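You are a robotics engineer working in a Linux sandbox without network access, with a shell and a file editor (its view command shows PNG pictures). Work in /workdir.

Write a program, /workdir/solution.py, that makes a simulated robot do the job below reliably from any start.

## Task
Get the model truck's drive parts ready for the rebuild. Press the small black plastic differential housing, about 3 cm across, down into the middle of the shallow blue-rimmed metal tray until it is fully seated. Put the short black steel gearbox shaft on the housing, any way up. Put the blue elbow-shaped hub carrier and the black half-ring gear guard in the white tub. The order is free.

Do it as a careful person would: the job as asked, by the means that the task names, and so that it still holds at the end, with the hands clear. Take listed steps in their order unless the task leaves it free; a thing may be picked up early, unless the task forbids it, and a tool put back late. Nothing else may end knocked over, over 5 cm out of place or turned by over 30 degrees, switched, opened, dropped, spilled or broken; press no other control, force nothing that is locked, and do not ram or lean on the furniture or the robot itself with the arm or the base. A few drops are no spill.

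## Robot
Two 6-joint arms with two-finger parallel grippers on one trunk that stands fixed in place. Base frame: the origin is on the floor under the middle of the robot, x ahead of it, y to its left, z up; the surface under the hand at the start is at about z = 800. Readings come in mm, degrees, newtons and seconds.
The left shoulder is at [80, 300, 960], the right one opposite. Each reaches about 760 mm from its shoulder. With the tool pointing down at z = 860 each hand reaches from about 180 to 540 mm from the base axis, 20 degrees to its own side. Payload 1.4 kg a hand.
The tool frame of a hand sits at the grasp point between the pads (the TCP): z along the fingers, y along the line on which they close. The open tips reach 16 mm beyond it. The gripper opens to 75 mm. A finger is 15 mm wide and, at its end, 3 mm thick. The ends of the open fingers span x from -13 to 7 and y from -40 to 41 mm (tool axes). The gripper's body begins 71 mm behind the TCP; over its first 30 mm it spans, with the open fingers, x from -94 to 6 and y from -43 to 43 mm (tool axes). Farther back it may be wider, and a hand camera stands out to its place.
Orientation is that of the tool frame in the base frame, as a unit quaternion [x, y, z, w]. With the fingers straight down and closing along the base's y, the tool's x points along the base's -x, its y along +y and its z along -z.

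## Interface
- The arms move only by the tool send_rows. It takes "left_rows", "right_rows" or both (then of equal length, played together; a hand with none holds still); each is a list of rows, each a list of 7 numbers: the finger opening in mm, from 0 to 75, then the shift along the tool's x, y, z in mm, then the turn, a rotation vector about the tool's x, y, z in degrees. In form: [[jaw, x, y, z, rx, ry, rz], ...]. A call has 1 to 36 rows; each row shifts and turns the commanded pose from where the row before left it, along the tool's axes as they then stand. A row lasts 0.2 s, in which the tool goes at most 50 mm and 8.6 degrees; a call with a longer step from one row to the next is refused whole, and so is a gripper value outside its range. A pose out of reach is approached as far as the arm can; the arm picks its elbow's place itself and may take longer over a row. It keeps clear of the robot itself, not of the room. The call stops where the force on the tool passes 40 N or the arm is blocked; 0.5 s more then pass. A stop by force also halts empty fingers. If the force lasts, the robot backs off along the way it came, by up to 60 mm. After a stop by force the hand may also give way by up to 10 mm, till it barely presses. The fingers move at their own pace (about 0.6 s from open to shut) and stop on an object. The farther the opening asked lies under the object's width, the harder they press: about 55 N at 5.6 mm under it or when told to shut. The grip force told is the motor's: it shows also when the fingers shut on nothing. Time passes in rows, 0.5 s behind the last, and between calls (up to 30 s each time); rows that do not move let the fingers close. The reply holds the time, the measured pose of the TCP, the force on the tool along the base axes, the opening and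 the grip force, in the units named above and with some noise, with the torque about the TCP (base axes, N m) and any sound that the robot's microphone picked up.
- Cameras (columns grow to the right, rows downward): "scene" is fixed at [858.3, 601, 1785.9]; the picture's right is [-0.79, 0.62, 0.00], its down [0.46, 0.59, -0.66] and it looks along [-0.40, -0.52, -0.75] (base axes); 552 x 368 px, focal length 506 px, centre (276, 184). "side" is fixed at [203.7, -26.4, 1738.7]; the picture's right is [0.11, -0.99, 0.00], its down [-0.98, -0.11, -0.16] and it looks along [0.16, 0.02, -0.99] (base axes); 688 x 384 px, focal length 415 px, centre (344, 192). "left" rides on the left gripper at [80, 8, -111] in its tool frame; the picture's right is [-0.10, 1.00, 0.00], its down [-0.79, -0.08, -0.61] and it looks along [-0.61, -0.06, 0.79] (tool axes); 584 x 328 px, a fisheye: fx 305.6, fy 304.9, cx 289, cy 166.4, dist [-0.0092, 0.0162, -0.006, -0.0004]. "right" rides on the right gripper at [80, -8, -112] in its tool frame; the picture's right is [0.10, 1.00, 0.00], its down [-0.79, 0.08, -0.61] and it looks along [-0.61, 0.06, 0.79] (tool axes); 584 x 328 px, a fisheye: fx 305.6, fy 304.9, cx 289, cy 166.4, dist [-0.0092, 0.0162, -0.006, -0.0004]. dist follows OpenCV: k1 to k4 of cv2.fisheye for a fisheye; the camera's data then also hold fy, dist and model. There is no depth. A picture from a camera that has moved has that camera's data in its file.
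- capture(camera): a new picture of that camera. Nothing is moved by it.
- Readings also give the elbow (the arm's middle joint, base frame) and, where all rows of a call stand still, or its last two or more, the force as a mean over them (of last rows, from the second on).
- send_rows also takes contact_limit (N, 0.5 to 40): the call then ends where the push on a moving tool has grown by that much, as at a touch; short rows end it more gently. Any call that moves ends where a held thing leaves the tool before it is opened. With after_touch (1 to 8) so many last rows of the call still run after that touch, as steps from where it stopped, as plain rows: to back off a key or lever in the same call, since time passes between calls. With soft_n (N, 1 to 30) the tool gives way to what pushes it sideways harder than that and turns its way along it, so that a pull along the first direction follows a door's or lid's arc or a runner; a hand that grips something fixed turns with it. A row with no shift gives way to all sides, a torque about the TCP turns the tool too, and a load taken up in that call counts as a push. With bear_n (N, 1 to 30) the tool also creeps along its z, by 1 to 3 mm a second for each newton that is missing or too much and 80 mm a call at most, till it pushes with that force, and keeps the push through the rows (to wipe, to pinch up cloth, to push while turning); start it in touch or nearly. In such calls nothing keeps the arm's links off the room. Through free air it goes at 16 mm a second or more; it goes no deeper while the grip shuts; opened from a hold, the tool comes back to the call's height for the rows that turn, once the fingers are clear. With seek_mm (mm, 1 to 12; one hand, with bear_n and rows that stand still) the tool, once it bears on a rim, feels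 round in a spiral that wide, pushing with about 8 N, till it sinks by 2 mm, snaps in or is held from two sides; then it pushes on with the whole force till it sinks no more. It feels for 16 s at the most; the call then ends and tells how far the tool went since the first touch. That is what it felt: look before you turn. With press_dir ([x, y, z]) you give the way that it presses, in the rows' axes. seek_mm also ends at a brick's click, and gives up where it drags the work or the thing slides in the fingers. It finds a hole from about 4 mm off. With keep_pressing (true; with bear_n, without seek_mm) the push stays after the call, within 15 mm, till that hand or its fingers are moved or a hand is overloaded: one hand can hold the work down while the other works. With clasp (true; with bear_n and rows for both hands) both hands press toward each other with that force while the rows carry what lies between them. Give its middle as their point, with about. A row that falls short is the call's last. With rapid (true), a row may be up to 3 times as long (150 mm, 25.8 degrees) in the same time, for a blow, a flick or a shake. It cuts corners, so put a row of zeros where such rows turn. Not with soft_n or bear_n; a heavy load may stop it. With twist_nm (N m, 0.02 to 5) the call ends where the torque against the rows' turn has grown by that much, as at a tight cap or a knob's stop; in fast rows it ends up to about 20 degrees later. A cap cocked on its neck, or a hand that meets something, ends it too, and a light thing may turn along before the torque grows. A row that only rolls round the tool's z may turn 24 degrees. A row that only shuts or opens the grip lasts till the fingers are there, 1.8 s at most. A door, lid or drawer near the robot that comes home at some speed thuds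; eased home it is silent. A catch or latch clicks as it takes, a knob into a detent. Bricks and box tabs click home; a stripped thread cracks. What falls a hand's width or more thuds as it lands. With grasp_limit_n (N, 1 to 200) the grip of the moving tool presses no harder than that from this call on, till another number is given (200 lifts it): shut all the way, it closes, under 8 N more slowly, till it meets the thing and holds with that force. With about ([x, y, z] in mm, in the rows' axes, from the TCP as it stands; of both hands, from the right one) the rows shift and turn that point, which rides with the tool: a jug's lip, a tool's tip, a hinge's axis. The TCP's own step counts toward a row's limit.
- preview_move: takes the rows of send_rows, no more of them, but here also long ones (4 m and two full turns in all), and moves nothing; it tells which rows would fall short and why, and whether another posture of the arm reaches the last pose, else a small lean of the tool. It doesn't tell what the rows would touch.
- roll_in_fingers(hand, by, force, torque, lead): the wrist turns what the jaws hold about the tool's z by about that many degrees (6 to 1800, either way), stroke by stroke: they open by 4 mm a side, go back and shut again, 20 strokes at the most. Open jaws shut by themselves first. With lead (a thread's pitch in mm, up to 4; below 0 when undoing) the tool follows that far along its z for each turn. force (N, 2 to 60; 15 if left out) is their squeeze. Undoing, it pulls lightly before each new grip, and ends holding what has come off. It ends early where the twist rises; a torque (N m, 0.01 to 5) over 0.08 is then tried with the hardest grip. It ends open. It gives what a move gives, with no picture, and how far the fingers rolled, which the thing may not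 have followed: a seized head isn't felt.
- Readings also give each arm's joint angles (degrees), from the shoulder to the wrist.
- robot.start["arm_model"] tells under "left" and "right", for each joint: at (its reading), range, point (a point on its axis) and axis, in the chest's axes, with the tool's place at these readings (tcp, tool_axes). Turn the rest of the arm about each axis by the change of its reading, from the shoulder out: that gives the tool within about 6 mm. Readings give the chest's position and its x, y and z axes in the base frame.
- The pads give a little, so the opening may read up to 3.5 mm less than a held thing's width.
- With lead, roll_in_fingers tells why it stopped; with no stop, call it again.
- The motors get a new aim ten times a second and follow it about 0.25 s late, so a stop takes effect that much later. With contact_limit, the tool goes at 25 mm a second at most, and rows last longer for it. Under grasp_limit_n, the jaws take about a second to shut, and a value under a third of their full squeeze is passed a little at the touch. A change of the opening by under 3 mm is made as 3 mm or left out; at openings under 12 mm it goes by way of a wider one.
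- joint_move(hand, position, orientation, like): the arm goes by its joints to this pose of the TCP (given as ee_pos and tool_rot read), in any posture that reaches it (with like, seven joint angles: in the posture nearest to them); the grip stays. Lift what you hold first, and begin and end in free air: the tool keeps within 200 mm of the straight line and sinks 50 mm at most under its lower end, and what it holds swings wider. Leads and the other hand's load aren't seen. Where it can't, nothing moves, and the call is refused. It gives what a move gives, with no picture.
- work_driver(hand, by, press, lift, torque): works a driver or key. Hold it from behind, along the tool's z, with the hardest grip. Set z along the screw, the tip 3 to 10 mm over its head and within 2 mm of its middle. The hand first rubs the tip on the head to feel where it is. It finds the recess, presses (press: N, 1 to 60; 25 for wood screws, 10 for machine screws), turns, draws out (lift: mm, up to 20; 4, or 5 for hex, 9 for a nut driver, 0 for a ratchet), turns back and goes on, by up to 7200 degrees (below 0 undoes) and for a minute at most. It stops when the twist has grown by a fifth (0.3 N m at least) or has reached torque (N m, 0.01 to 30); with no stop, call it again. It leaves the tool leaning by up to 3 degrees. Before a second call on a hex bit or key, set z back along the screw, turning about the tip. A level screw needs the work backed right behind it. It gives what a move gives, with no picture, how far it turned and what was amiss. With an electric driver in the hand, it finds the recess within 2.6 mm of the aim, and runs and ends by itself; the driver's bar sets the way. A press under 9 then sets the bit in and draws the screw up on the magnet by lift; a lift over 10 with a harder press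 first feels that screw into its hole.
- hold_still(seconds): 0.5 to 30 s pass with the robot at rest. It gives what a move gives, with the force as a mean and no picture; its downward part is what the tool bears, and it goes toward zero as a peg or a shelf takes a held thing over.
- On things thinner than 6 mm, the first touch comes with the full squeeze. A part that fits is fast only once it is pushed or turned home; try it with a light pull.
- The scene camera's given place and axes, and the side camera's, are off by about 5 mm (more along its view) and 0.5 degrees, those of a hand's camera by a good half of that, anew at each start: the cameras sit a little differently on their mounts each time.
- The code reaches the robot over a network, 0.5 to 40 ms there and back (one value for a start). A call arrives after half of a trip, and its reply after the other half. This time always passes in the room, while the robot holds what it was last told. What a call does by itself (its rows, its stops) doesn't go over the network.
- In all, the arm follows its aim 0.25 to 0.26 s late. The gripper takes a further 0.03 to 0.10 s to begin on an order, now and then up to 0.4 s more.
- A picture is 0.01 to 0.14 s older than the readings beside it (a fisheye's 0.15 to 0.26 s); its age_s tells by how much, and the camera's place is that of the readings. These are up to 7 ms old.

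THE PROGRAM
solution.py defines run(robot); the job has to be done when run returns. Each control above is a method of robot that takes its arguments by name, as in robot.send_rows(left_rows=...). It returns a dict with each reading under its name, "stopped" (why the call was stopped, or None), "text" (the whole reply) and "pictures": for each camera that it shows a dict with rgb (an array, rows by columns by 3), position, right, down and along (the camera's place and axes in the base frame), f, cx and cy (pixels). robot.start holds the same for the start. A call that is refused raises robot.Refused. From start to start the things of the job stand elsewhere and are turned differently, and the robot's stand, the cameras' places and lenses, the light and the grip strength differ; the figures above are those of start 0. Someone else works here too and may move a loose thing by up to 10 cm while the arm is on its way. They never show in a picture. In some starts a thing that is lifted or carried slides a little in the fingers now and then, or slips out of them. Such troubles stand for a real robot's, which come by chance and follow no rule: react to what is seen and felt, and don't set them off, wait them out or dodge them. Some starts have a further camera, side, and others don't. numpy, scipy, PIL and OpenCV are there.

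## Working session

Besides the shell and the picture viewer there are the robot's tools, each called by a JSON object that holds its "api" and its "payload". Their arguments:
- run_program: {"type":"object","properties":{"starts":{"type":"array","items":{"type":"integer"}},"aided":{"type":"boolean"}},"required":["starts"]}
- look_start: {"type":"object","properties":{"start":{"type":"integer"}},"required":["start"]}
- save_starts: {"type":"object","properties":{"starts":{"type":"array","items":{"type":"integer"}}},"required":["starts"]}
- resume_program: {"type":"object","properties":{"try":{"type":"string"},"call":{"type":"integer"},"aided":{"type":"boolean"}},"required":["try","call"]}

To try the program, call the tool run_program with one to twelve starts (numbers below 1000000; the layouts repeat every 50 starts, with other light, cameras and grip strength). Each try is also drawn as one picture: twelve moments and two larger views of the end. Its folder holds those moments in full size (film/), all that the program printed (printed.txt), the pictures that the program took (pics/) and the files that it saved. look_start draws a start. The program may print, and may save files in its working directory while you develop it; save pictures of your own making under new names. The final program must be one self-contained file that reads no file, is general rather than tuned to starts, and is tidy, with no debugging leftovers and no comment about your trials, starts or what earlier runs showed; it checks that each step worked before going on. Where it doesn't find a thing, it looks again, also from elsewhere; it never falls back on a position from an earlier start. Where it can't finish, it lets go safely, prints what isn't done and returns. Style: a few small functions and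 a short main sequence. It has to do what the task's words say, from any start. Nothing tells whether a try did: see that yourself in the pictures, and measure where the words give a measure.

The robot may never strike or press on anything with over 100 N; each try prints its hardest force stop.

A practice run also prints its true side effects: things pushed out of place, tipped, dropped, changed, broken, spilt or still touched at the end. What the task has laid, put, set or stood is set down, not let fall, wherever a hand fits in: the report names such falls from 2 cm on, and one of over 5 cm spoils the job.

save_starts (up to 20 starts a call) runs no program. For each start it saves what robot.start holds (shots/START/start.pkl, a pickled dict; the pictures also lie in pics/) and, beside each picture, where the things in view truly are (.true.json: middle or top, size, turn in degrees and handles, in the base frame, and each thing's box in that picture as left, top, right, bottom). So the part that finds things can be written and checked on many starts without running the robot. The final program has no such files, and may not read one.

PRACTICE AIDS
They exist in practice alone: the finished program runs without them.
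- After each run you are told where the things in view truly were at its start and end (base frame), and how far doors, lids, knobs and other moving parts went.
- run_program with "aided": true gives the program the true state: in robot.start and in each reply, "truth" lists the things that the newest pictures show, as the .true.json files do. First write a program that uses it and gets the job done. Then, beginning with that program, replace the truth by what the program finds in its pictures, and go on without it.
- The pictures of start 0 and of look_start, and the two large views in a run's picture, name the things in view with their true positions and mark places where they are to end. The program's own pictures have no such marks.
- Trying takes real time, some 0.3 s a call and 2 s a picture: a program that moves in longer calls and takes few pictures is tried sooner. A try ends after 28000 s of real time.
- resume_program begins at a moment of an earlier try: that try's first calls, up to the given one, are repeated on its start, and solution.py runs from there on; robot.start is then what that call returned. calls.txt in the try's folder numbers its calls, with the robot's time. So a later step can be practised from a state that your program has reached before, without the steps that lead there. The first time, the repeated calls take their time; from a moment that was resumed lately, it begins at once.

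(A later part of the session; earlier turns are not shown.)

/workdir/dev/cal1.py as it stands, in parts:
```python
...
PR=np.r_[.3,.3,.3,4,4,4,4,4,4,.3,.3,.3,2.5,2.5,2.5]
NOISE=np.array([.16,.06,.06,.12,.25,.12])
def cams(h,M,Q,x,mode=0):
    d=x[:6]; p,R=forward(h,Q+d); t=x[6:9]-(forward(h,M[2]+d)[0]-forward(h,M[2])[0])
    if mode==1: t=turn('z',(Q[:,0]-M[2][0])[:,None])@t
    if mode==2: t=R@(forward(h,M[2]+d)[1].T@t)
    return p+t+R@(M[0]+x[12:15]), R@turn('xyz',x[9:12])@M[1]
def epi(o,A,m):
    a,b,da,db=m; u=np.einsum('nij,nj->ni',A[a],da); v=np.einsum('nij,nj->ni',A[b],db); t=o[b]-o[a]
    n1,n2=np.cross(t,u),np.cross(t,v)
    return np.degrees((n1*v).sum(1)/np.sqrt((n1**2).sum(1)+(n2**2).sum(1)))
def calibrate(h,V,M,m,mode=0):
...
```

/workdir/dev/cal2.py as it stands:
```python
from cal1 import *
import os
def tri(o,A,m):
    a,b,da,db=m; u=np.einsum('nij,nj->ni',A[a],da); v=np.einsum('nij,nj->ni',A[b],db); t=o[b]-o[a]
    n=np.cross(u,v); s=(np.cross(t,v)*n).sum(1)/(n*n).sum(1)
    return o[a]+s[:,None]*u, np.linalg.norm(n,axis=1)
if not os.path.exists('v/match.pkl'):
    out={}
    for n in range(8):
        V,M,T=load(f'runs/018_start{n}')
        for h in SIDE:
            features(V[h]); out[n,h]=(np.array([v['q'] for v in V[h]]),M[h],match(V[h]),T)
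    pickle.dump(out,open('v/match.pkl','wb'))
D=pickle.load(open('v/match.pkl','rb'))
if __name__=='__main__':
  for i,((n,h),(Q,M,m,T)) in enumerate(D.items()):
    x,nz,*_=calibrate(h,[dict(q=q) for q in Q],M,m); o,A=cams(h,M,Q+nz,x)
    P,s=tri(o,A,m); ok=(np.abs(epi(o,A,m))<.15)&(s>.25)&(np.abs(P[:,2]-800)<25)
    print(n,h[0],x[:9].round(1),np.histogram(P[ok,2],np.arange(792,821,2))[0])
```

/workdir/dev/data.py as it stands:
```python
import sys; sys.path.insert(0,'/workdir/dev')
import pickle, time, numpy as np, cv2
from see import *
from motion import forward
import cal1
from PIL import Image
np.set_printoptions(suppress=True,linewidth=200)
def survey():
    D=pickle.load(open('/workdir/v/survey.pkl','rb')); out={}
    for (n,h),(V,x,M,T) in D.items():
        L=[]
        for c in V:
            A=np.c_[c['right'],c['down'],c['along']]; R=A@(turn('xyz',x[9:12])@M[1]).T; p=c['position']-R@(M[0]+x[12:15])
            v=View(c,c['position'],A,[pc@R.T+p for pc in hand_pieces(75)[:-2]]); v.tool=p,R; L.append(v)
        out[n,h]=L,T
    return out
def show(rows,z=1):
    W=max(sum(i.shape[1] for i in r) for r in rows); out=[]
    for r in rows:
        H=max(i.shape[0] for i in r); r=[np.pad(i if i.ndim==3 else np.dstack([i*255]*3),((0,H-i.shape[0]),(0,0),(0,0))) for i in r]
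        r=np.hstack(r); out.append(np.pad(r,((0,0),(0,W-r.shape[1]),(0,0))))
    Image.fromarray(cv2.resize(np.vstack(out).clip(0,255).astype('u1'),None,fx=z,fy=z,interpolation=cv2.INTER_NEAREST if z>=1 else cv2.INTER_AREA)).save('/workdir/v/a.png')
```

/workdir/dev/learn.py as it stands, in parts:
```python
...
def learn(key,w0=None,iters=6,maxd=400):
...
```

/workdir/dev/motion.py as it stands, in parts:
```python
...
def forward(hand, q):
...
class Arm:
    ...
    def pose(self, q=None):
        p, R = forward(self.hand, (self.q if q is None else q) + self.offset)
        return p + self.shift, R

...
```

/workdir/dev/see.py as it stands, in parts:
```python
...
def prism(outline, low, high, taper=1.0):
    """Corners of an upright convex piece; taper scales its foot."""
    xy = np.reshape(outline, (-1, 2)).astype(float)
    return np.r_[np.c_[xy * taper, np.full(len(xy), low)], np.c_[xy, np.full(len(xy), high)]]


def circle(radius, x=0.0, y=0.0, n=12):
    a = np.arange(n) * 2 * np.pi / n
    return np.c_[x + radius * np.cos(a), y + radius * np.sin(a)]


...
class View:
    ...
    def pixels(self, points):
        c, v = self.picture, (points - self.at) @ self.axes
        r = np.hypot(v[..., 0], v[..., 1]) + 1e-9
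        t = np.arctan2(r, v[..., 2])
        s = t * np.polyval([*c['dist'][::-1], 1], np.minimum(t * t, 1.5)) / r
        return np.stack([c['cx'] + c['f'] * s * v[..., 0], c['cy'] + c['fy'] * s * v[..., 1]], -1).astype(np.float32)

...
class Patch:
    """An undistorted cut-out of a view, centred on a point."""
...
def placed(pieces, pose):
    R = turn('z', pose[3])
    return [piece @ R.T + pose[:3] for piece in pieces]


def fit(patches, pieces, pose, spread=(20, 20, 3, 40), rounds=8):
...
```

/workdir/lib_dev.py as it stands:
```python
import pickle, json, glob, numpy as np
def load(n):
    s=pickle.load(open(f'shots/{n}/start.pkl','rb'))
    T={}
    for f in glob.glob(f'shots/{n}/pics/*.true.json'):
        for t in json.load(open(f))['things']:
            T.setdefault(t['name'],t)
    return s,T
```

```bash
cd /workdir; cat > dev/back.py <<'E'
from cal2 import *
rows=[]
for i,((n,h),(Q,M,m,T)) in enumerate(D.items()):
    x,nz,*_=calibrate(h,[dict(q=q) for q in Q],M,m)
    prev=np.vstack([M[2],Q[:-1]]); rows.append((n,h,Q,Q-prev,nz))
pickle.dump(rows,open('v/back.pkl','wb'))
for h in SIDE:
    R=[r for r in rows if r[1]==h]
    print(h)
    for k in range(12):
        nz=np.array([r[4][k] for r in R]); print(R[0][2][k].round(0),R[0][3][k].round(0),nz.mean(0).round(2),nz.std(0).round(2))
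for n,h,Q,dQ,nz in rows:
    s=np.sign(dQ[1:]); s=s-s.mean(0); print(n,h[0],((s*nz[1:]).sum(0)/(s*s).sum(0)).round(2),nz.std(0).round(2))
E
python dev/back.py
```

```text
left
[-17.  80.  80.  90.  -0.  13.] [-16.  16.  -0.  17.   0.  13.] [ 0.18  0.02 -0.02 -0.09 -0.19 -0.06] [0.04 0.01 0.01 0.04 0.06 0.03]
[-50.  78.  80.  92.  -0.  -0.] [-33.  -2.   1.   2.  -0. -13.] [ 0.06  0.05 -0.06 -0.23  0.1  -0.03] [0.05 0.02 0.02 0.08 0.06 0.04]
[-50.  59.  57.  87.   3. -35.] [  0. -19. -24.  -5.   3. -35.] [-0.03 -0.02  0.01  0.    0.16 -0.01] [0.11 0.03 0.03 0.05 0.07 0.07]
[-45.  37.  20.  95.  16. -53.] [  5. -21. -37.   8.  14. -19.] [-0.09 -0.01 -0.   -0.01  0.03  0.15] [0.06 0.08 0.06 0.13 0.16 0.07]
[-30.  37.  22.  87.  -3.   9.] [ 15.   0.   2.  -9. -19.  62.] [-0.14 -0.08  0.06  0.13  0.11 -0.  ] [0.03 0.02 0.02 0.06 0.07 0.04]
[-20.  48.  36.  99. -10.  70.] [10. 10. 15. 12. -6. 61.] [-0.1  -0.02  0.01  0.03  0.04 -0.03] [0.04 0.02 0.01 0.05 0.1  0.03]
[-33.  70.  78.  83.  -5.  97.] [-12.  23.  41. -15.   4.  28.] [ 0.1   0.01 -0.    0.01 -0.07 -0.05] [0.04 0.02 0.01 0.02 0.05 0.02]
[-38.  75.  88.  57. -15.  34.] [ -5.   5.  11. -27.  -9. -63.] [ 0.14 -0.01  0.01  0.01  0.19  0.06] [0.08 0.02 0.02 0.05 0.08 0.04]
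[-32.  75.  92.  38.   4.  -6.] [  6.  -0.   4. -18.  18. -40.] [-0.13 -0.01 -0.    0.08 -0.05 -0.  ] [0.06 0.02 0.02 0.03 0.09 0.06]
[-28.  62.  68.  80.   9. -68.] [  3. -13. -24.  42.   6. -63.] [-0.06  0.03 -0.02  0.02 -0.16  0.05] [0.04 0.03 0.03 0.04 0.04 0.05]
[-20.  56.  55.  82.   3. -20.] [  8.  -5. -13.   1.  -6.  48.] [-0.05  0.01  0.    0.06 -0.1  -0.02] [0.04 0.01 0.02 0.03 0.07 0.05]
[-34.  92. 106.  62.  14. -42.] [-14.  36.  51. -20.  10. -22.] [ 0.13  0.02  0.01 -0.   -0.07 -0.07] [0.04 0.02 0.01 0.05 0.04 0.04]
right
[ 17.  79.  79.  90.   0. -13.] [ 16.  16.  -0.  17.   1. -13.] [-0.11  0.03 -0.03 -0.1   0.26  0.05] [0.05 0.02 0.01 0.05 0.07 0.03]
[50. 78. 81. 92.  0. -0.] [33. -1.  2.  2. -0. 13.] [ 0.01  0.06 -0.06 -0.21 -0.16  0.07] [0.03 0.02 0.01 0.03 0.05 0.05]
[50. 59. 56. 87. -3. 34.] [  0. -20. -25.  -5.  -3.  35.] [-0.07  0.01 -0.01  0.   -0.25 -0.05] [0.06 0.02 0.01 0.07 0.1  0.06]
[ 45.  39.  22.  94. -16.  53.] [ -5. -20. -34.   7. -13.  18.] [ 0.09 -0.02  0.02  0.04  0.05 -0.08] [0.04 0.02 0.01 0.04 0.27 0.09]
[30. 39. 23. 86.  3. -9.] [-15.   0.   1.  -9.  19. -62.] [ 0.09 -0.07  0.05  0.14 -0.06 -0.01] [0.05 0.02 0.02 0.09 0.05 0.05]
[ 20.  48.  37.  97.  10. -69.] [-10.   9.  14.  12.   6. -60.] [ 0.07 -0.02  0.01 -0.01  0.04  0.03] [0.06 0.02 0.01 0.06 0.08 0.05]
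[ 33.  70.  78.  83.   5. -97.] [ 12.  23.  41. -14.  -4. -28.] [-0.08  0.   -0.01 -0.    0.04  0.05] [0.08 0.02 0.01 0.06 0.06 0.03]
[ 38.  76.  89.  56.  15. -34.] [  5.   5.  11. -27.  10.  63.] [-0.1  -0.01  0.01  0.07 -0.24 -0.02] [0.03 0.02 0.02 0.01 0.05 0.04]
[32. 75. 93. 38. -4.  6.] [ -6.  -0.   4. -18. -19.  40.] [ 0.13  0.01  0.    0.09  0.03 -0.06] [0.05 0.02 0.02 0.04 0.08 0.03]
[28. 62. 68. 80. -9. 68.] [ -3. -13. -24.  42.  -5.  62.] [ 0.05  0.   -0.01 -0.04  0.11 -0.04] [0.05 0.02 0.01 0.02 0.1  0.03]
[20. 56. 55. 82. -3. 20.] [ -8.  -6. -13.   1.   6. -48.] [ 0.08 -0.01  0.    0.01  0.09  0.04] [0.04 0.03 0.02 0.04 0.07 0.08]
[ 34.  93. 107.  61. -14.  42.] [ 14.  37.  52. -20. -11.  23.] [-0.15  0.    0.02  0.02  0.08  0.03] [0.05 0.02 0.03 0.04 0.08 0.05]
0 l [-0.1  -0.02  0.   -0.01 -0.06 -0.03] [0.14 0.05 0.04 0.09 0.17 0.05]
0 r [-0.09 -0.01  0.01 -0.05 -0.01 -0.01] [0.11 0.04 0.04 0.13 0.14 0.06]
1 l [-0.1  -0.01  0.01 -0.03 -0.11 -0.03] [0.12 0.04 0.02 0.09 0.16 0.08]
1 r [-0.07 -0.02 -0.   -0.02  0.01 -0.01] [0.08 0.04 0.03 0.1  0.16 0.04]
2 l [-0.12  0.01 -0.   -0.03 -0.01 -0.04] [0.14 0.03 0.03 0.1  0.11 0.07]
2 r [-0.1  -0.    0.   -0.06 -0.05 -0.03] [0.11 0.03 0.02 0.1  0.13 0.05]
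3 l [-0.1  -0.01  0.   -0.04 -0.02 -0.02] [0.12 0.04 0.03 0.1  0.11 0.07]
3 r [-0.02 -0.02 -0.   -0.05  0.03 -0.02] [0.08 0.04 0.03 0.09 0.18 0.09]
4 l [-0.1  -0.02  0.01 -0.03 -0.02 -0.  ] [0.14 0.04 0.03 0.12 0.11 0.08]
4 r [-0.07 -0.02  0.02 -0.08 -0.01  0.  ] [0.09 0.04 0.05 0.13 0.3  0.08]
5 l [-0.08 -0.01 -0.01 -0.03 -0.04 -0.  ] [0.12 0.04 0.03 0.11 0.17 0.05]
5 r [-0.11  0.01  0.   -0.05 -0.01 -0.07] [0.13 0.04 0.03 0.08 0.2  0.1 ]
6 l [-0.07 -0.02  0.02 -0.08  0.01 -0.03] [0.13 0.07 0.06 0.14 0.19 0.12]
6 r [-0.1  -0.01  0.   -0.03 -0.02 -0.02] [0.11 0.03 0.02 0.08 0.12 0.07]
7 l [-0.08 -0.01 -0.    0.   -0.03 -0.03] [0.1  0.04 0.03 0.08 0.11 0.07]
7 r [-0.09 -0.01 -0.   -0.04 -0.06 -0.03] [0.11 0.02 0.02 0.08 0.14 0.07]
```

```bash
cd /workdir; cat > dev/sag.py <<'E'
from cal2 import *
def levers(h,Q,com):
    def z(Q):
        p,R=forward(h,Q); return (p+R@com)[...,2]
    return np.stack([(z(Q+d)-z(Q-d))/np.radians(.2) for d in np.eye(6)*.1],-1)
def sag(h,Q,dirn,w):
    com=np.array([w[0],0,w[1]]); L=levers(h,Q,com)
    d=-L/100*np.r_[0,w[2:7]]-np.tanh(L/w[11])*np.r_[0,0,0,w[7:10]]
    d[:,0]=-w[10]*dirn
    return d
data=[]
for (n,h),(Q,M,m,T) in D.items():
    x,nz,*_=calibrate(h,[dict(q=q) for q in Q],M,m); ok=np.abs(epi(*cams(h,M,Q+nz,x),m))<.2
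    dq=Q[:,0]-np.r_[M[2][0],Q[:-1,0]]; dirn=np.sign(dq); dirn[2]=0
    data.append([h,Q,M,[k[ok] for k in m],dirn,x/PR,nz/NOISE])
w0=np.array([-35,-110,.2,.2,.2,.2,.2,.1,.1,.1,.12,5.]); ws=np.array([10,20,.3,.3,.3,.3,.3,.2,.2,.2,.1,3])
def run(mode,N,free=1):
    N=np.array(N); U=[np.r_[d[5],np.zeros(72)] for d in data]; w=w0.copy()
    def f(d,u,w):
        h,Q,M,m,dirn=d[:5]; x=u[:15]*PR; nz=u[15:].reshape(-1,6)*N; nz[2,0]*=3
        e=epi(*cams(h,M,Q+nz+free*sag(h,Q+x[:6],dirn,w),x,mode),m)/.08
        return np.r_[np.sign(e)*np.sqrt(2*np.log1p(e*e/2)),u]
    for it in range(4):
        H=np.diag(1/ws**2); g=(w-w0)/ws**2; keep=[]; cost=0; ld=0
        for d,u in zip(data,U):
            e=f(d,u,w); Ju=np.array([(f(d,u+k,w)-e)/1e-3 for k in np.eye(87)*1e-3]); Jw=np.array([(f(d,u,w+k)-e)/k.sum() for k in np.diag(ws*1e-3)])
            A=np.linalg.inv(Ju@Ju.T); B=Ju@Jw.T; H=H+Jw@Jw.T-B.T@A@B; g=g+Jw@e-B.T@A@Ju@e; keep.append((A,B,Ju@e)); cost+=e@e; ld+=np.linalg.slogdet(Ju@Ju.T)[1]
        dw=-np.linalg.solve(H,g); w=w+dw
        for u,(A,B,gu) in zip(U,keep): u-=A@(gu+B@dw)
    U=np.array(U); print('mode',mode,N,'cost',round(cost),round(cost+ld),w.round(2),'\n   sd',np.sqrt(np.diag(np.linalg.inv(H))).round(2),'\n   mean x',(U[:,:15]*PR).mean(0).round(2),(U[:,:15]*PR).std(0).round(2),(U[:,15:].reshape(-1,6)*N).std(0).round(3))
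    return w,U
if __name__=='__main__':
    run(0,NOISE,0)
    for mode in (0,1,2): run(mode,[.05,.03,.03,.05,.1,.05])
E
time python dev/sag.py
```

```text
mode 0 [0.16 0.06 0.06 0.12 0.25 0.12] cost 8465 11765 [ -35.   -110.      0.2     0.2     0.2     0.2     0.2     0.1     0.1     0.1     0.12    5.  ] 
   sd [10.  20.   0.3  0.3  0.3  0.3  0.3  0.2  0.2  0.2  0.1  3. ] 
   mean x [-0.   -0.19  0.08  0.13  0.56 -0.29  0.   -0.   -0.    0.06 -0.08 -0.19 -0.2  -0.01 -1.33] [0.   0.13 0.18 2.38 1.   2.81 0.   0.   0.   0.12 0.17 0.06 1.78 1.49 1.51] [0.109 0.041 0.034 0.102 0.156 0.069]
mode 0 [0.05 0.03 0.03 0.05 0.1  0.05] cost 8609 10918 [ -40.41 -116.77    0.12    0.01    0.23   -0.      0.21    0.12    0.24    0.14    0.13    8.21] 
   sd [ 1.44 12.39  0.01  0.03  0.07  0.29  0.3   0.02  0.06  0.19  0.01  1.95] 
   mean x [ 0.   -0.03  0.06  0.33  0.55 -0.31 -0.    0.    0.    0.06 -0.14 -0.19 -0.61  0.02 -1.1 ] [0.   0.2  0.19 2.43 1.04 2.83 0.   0.   0.   0.12 0.19 0.06 1.85 1.49 1.74] [0.031 0.019 0.017 0.034 0.079 0.028]
mode 1 [0.05 0.03 0.03 0.05 0.1  0.05] cost 9044 11426 [ -40.17 -120.13    0.12    0.05    0.18    0.01    0.21    0.13    0.25    0.15    0.13    8.61] 
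   sd [ 1.5  12.2   0.01  0.03  0.07  0.29  0.3   0.02  0.06  0.19  0.01  2.03] 
   mean x [-0.04 -0.03  0.05  0.24  0.54 -0.34 -0.54  1.24  0.    0.05 -0.12 -0.18 -0.39  0.02 -0.89] [0.08 0.21 0.19 2.36 1.04 2.83 8.83 2.42 0.   0.12 0.18 0.05 1.87 1.45 1.68] [0.032 0.018 0.017 0.035 0.082 0.028]
mode 2 [0.05 0.03 0.03 0.05 0.1  0.05] cost 76377 77870 [ -8.38 -97.92   0.18   0.3    0.25   0.77   0.32  -0.28  -0.11  -0.83   0.15  -3.42] 
   sd [2.23 7.19 0.01 0.04 0.07 0.19 0.3  0.02 0.03 0.07 0.01 0.79] 
   mean x [ 0.   -0.07 -0.13 -0.22  0.6  -0.29  4.02  0.12  3.88  0.13 -0.31 -0.   -1.52  0.   -1.51] [0.1  0.48 0.36 2.84 1.06 2.76 9.34 2.84 6.36 0.37 0.58 0.07 3.65 1.11 2.5 ] [0.083 0.037 0.032 0.071 0.184 0.065]
real	0m42.599s
user	1m8.516s
sys	0m0.200s
```

```bash
cd /workdir
cat > dev/tubv.py <<'E'
from data import *
import lib_dev
S=survey(); c=[]
for (n,h),(V,T) in S.items():
    P=np.array(T['screw tub']['centre'])
    for v in V:
        if Patch(v,'cover',P,75).free.mean()>.93: c.append((np.linalg.norm(v.at-P),n,v,P))
c.sort(key=lambda k:k[0]); ims=[]
for d,n,v,P in c[:6]+c[20:50:5]:
    p=Patch(v,'white',P,80); pose=fit([p],[prism(circle(57,n=24),66.5,67)],[*P[:2],800,0],(20,20,1,1))
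    im=cv2.remap(v.picture['rgb'],cv2.resize(v.pixels(p.points),(300,300)),None,cv2.INTER_CUBIC)
    for r,z in ((57,67),(49,0),(47,7)):
        w=(placed([prism(circle(r,n=24),z,z)],pose)[0]-p.at)@p.axes; uv=((w[:,:2]/w[:,2:]*p.f+p.half)+.5)*300/(2*p.half+1)
        for q in uv: cv2.circle(im,tuple(q.astype(int).tolist()),1,(255,0,0) if z!=7 else (0,0,255),-1)
    ims.append(im); print(n,round(d),(pose[:3]-[*P[:2],800]).round(1),end=' | ')
show([ims[:6],ims[6:]])
d=[]
for n in range(40):
    s,T=lib_dev.load(n); r=[]
    for k in ('screw tub','blue parts tray','gear guard'):
        P=np.array(T[k].get('centre',T[k].get('top'))); r+=[np.hypot(P[0]-60,P[1]-300*s) for s in (1,-1)]
    d.append(r)
d=np.array(d); print('\ntub',np.sort(d[:,1]).round()); print('tray',np.sort(d[:,2:4].min(1)).round()); print('guard',np.sort(d[:,4:6].min(1)).round())
E
PYTHONPATH=. python dev/tubv.py
```

```text
Traceback (most recent call last):
  File "/workdir/dev/tubv.py", line 1, in <module>
    from data import *
  File "/workdir/dev/data.py", line 2, in <module>
    import pickle, time, numpy as np, cv2
ModuleNotFoundError: No module named 'cv2'
```

View /workdir/v/a.png

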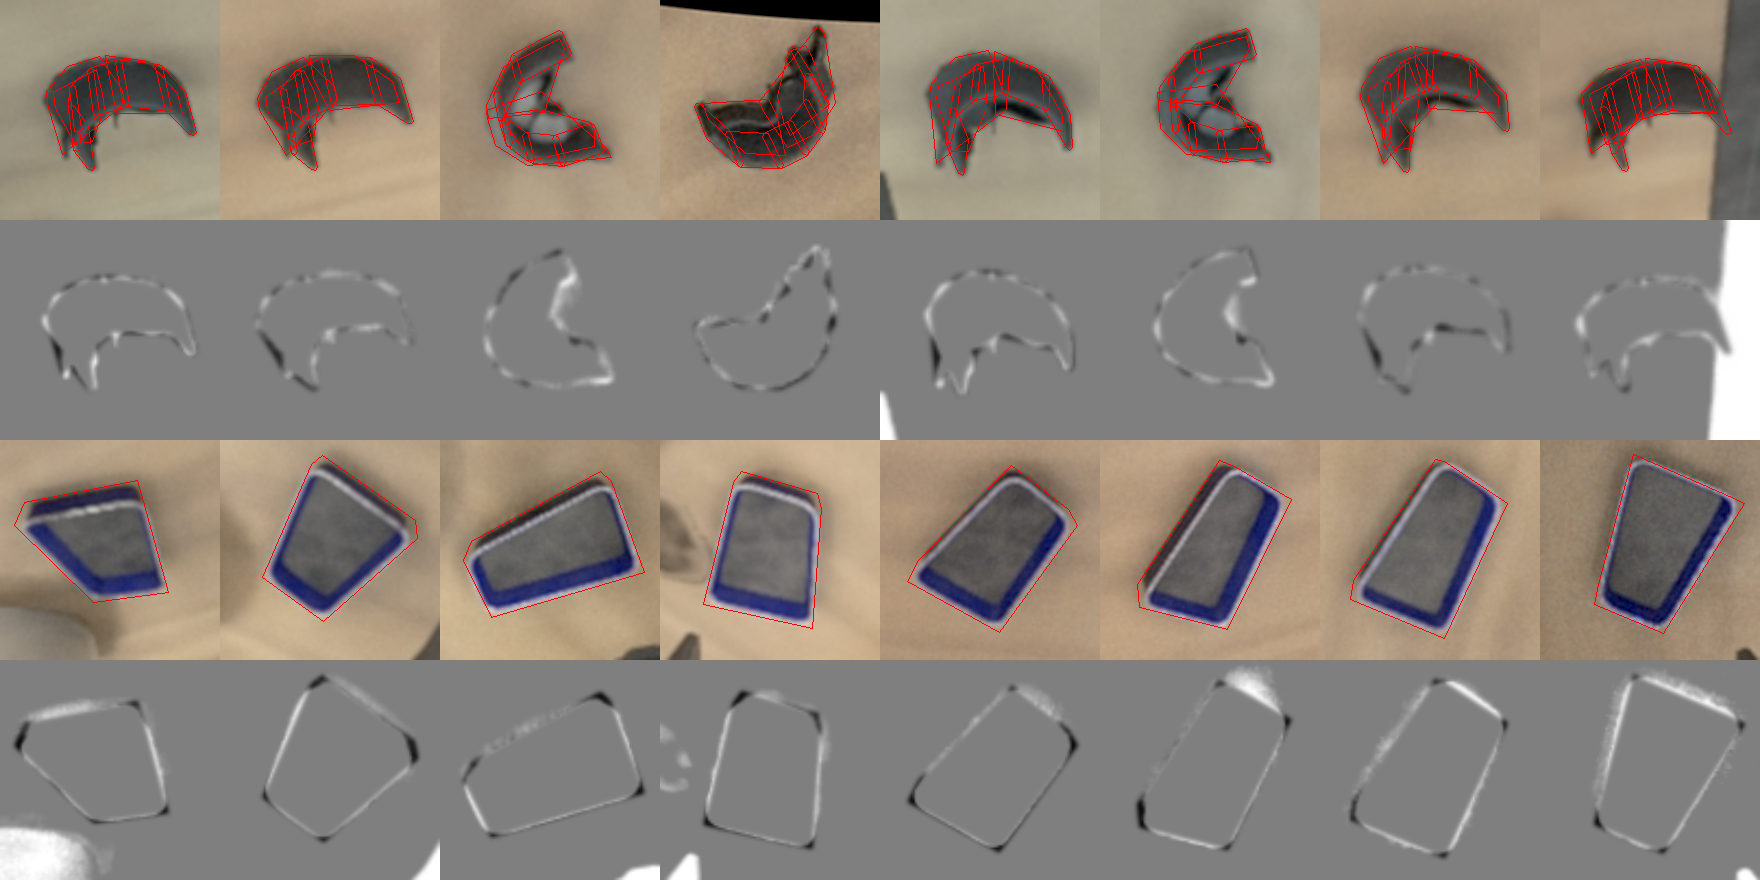

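```bash
cd /workdir; cp lib_dev.py dev/; python dev/tubv.py
```

```text
7 274 [-2.3  0.8  1.9] | 1 304 [-3.2  0.6  2.7] | 2 347 [1.3 2.1 2. ] | 2 354 [1.  1.6 1.4] | 6 375 [-3.9  0.4  1.2] | 5 389 [-1.1  6.4  4. ] | Traceback (most recent call last):
  File "/workdir/dev/tubv.py", line 16, in <module>
    show([ims[:6],ims[6:]])
    ~~~~^^^^^^^^^^^^^^^^^^^
  File "/workdir/dev/data.py", line 20, in show
    H=max(i.shape[0] for i in r); r=[np.pad(i if i.ndim==3 else np.dstack([i*255]*3),((0,H-i.shape[0]),(0,0),(0,0))) for i in r]
ValueError: max() iterable argument is empty
```

```bash
cd /workdir; sed -i 's/>.93/>.75/; s/c\[:6\]+c\[20:50:5\]/c[:12]/' dev/tubv.py; python dev/tubv.py
```

```text
2 225 [-4.8  2.2  2.3] | 4 243 [-3.6  1.1  2.1] | 2 257 [-2.1  2.2  2. ] | 2 258 [-3.1  4.2  1. ] | 1 258 [-0.9 -1.   3.2] | 0 260 [-2.7 -1.2  3.1] | 3 260 [-4.   2.4  2.7] | 4 271 [-4.   1.3  3.8] | 2 272 [1.  0.4 1.4] | 2 274 [0.7 1.4 0.8] | 7 274 [-2.3  0.8  1.9] | 3 283 [-0.7 -0.2  2.9] | 
tub [434. 446. 459. 461. 462. 467. 479. 481. 485. 493. 494. 496. 497. 500. 501. 505. 505. 505. 506. 512. 525. 528. 528. 530. 531. 541. 548. 549. 552. 552. 554. 560. 563. 564. 566. 567. 569. 576. 614.
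 650.]
tray [488. 491. 497. 509. 511. 518. 519. 534. 535. 535. 539. 541. 547. 549. 550. 551. 553. 559. 565. 566. 570. 574. 578. 581. 584. 587. 596. 598. 599. 601. 602. 606. 612. 614. 624. 635. 637. 643. 646.
 653.]
guard [424. 424. 424. 446. 461. 472. 482. 488. 496. 497. 502. 502. 516. 521. 522. 523. 524. 526. 529. 553. 554. 558. 569. 571. 572. 575. 575. 584. 584. 587. 607. 614. 614. 622. 623. 624. 625. 629. 652.
 666.]
```

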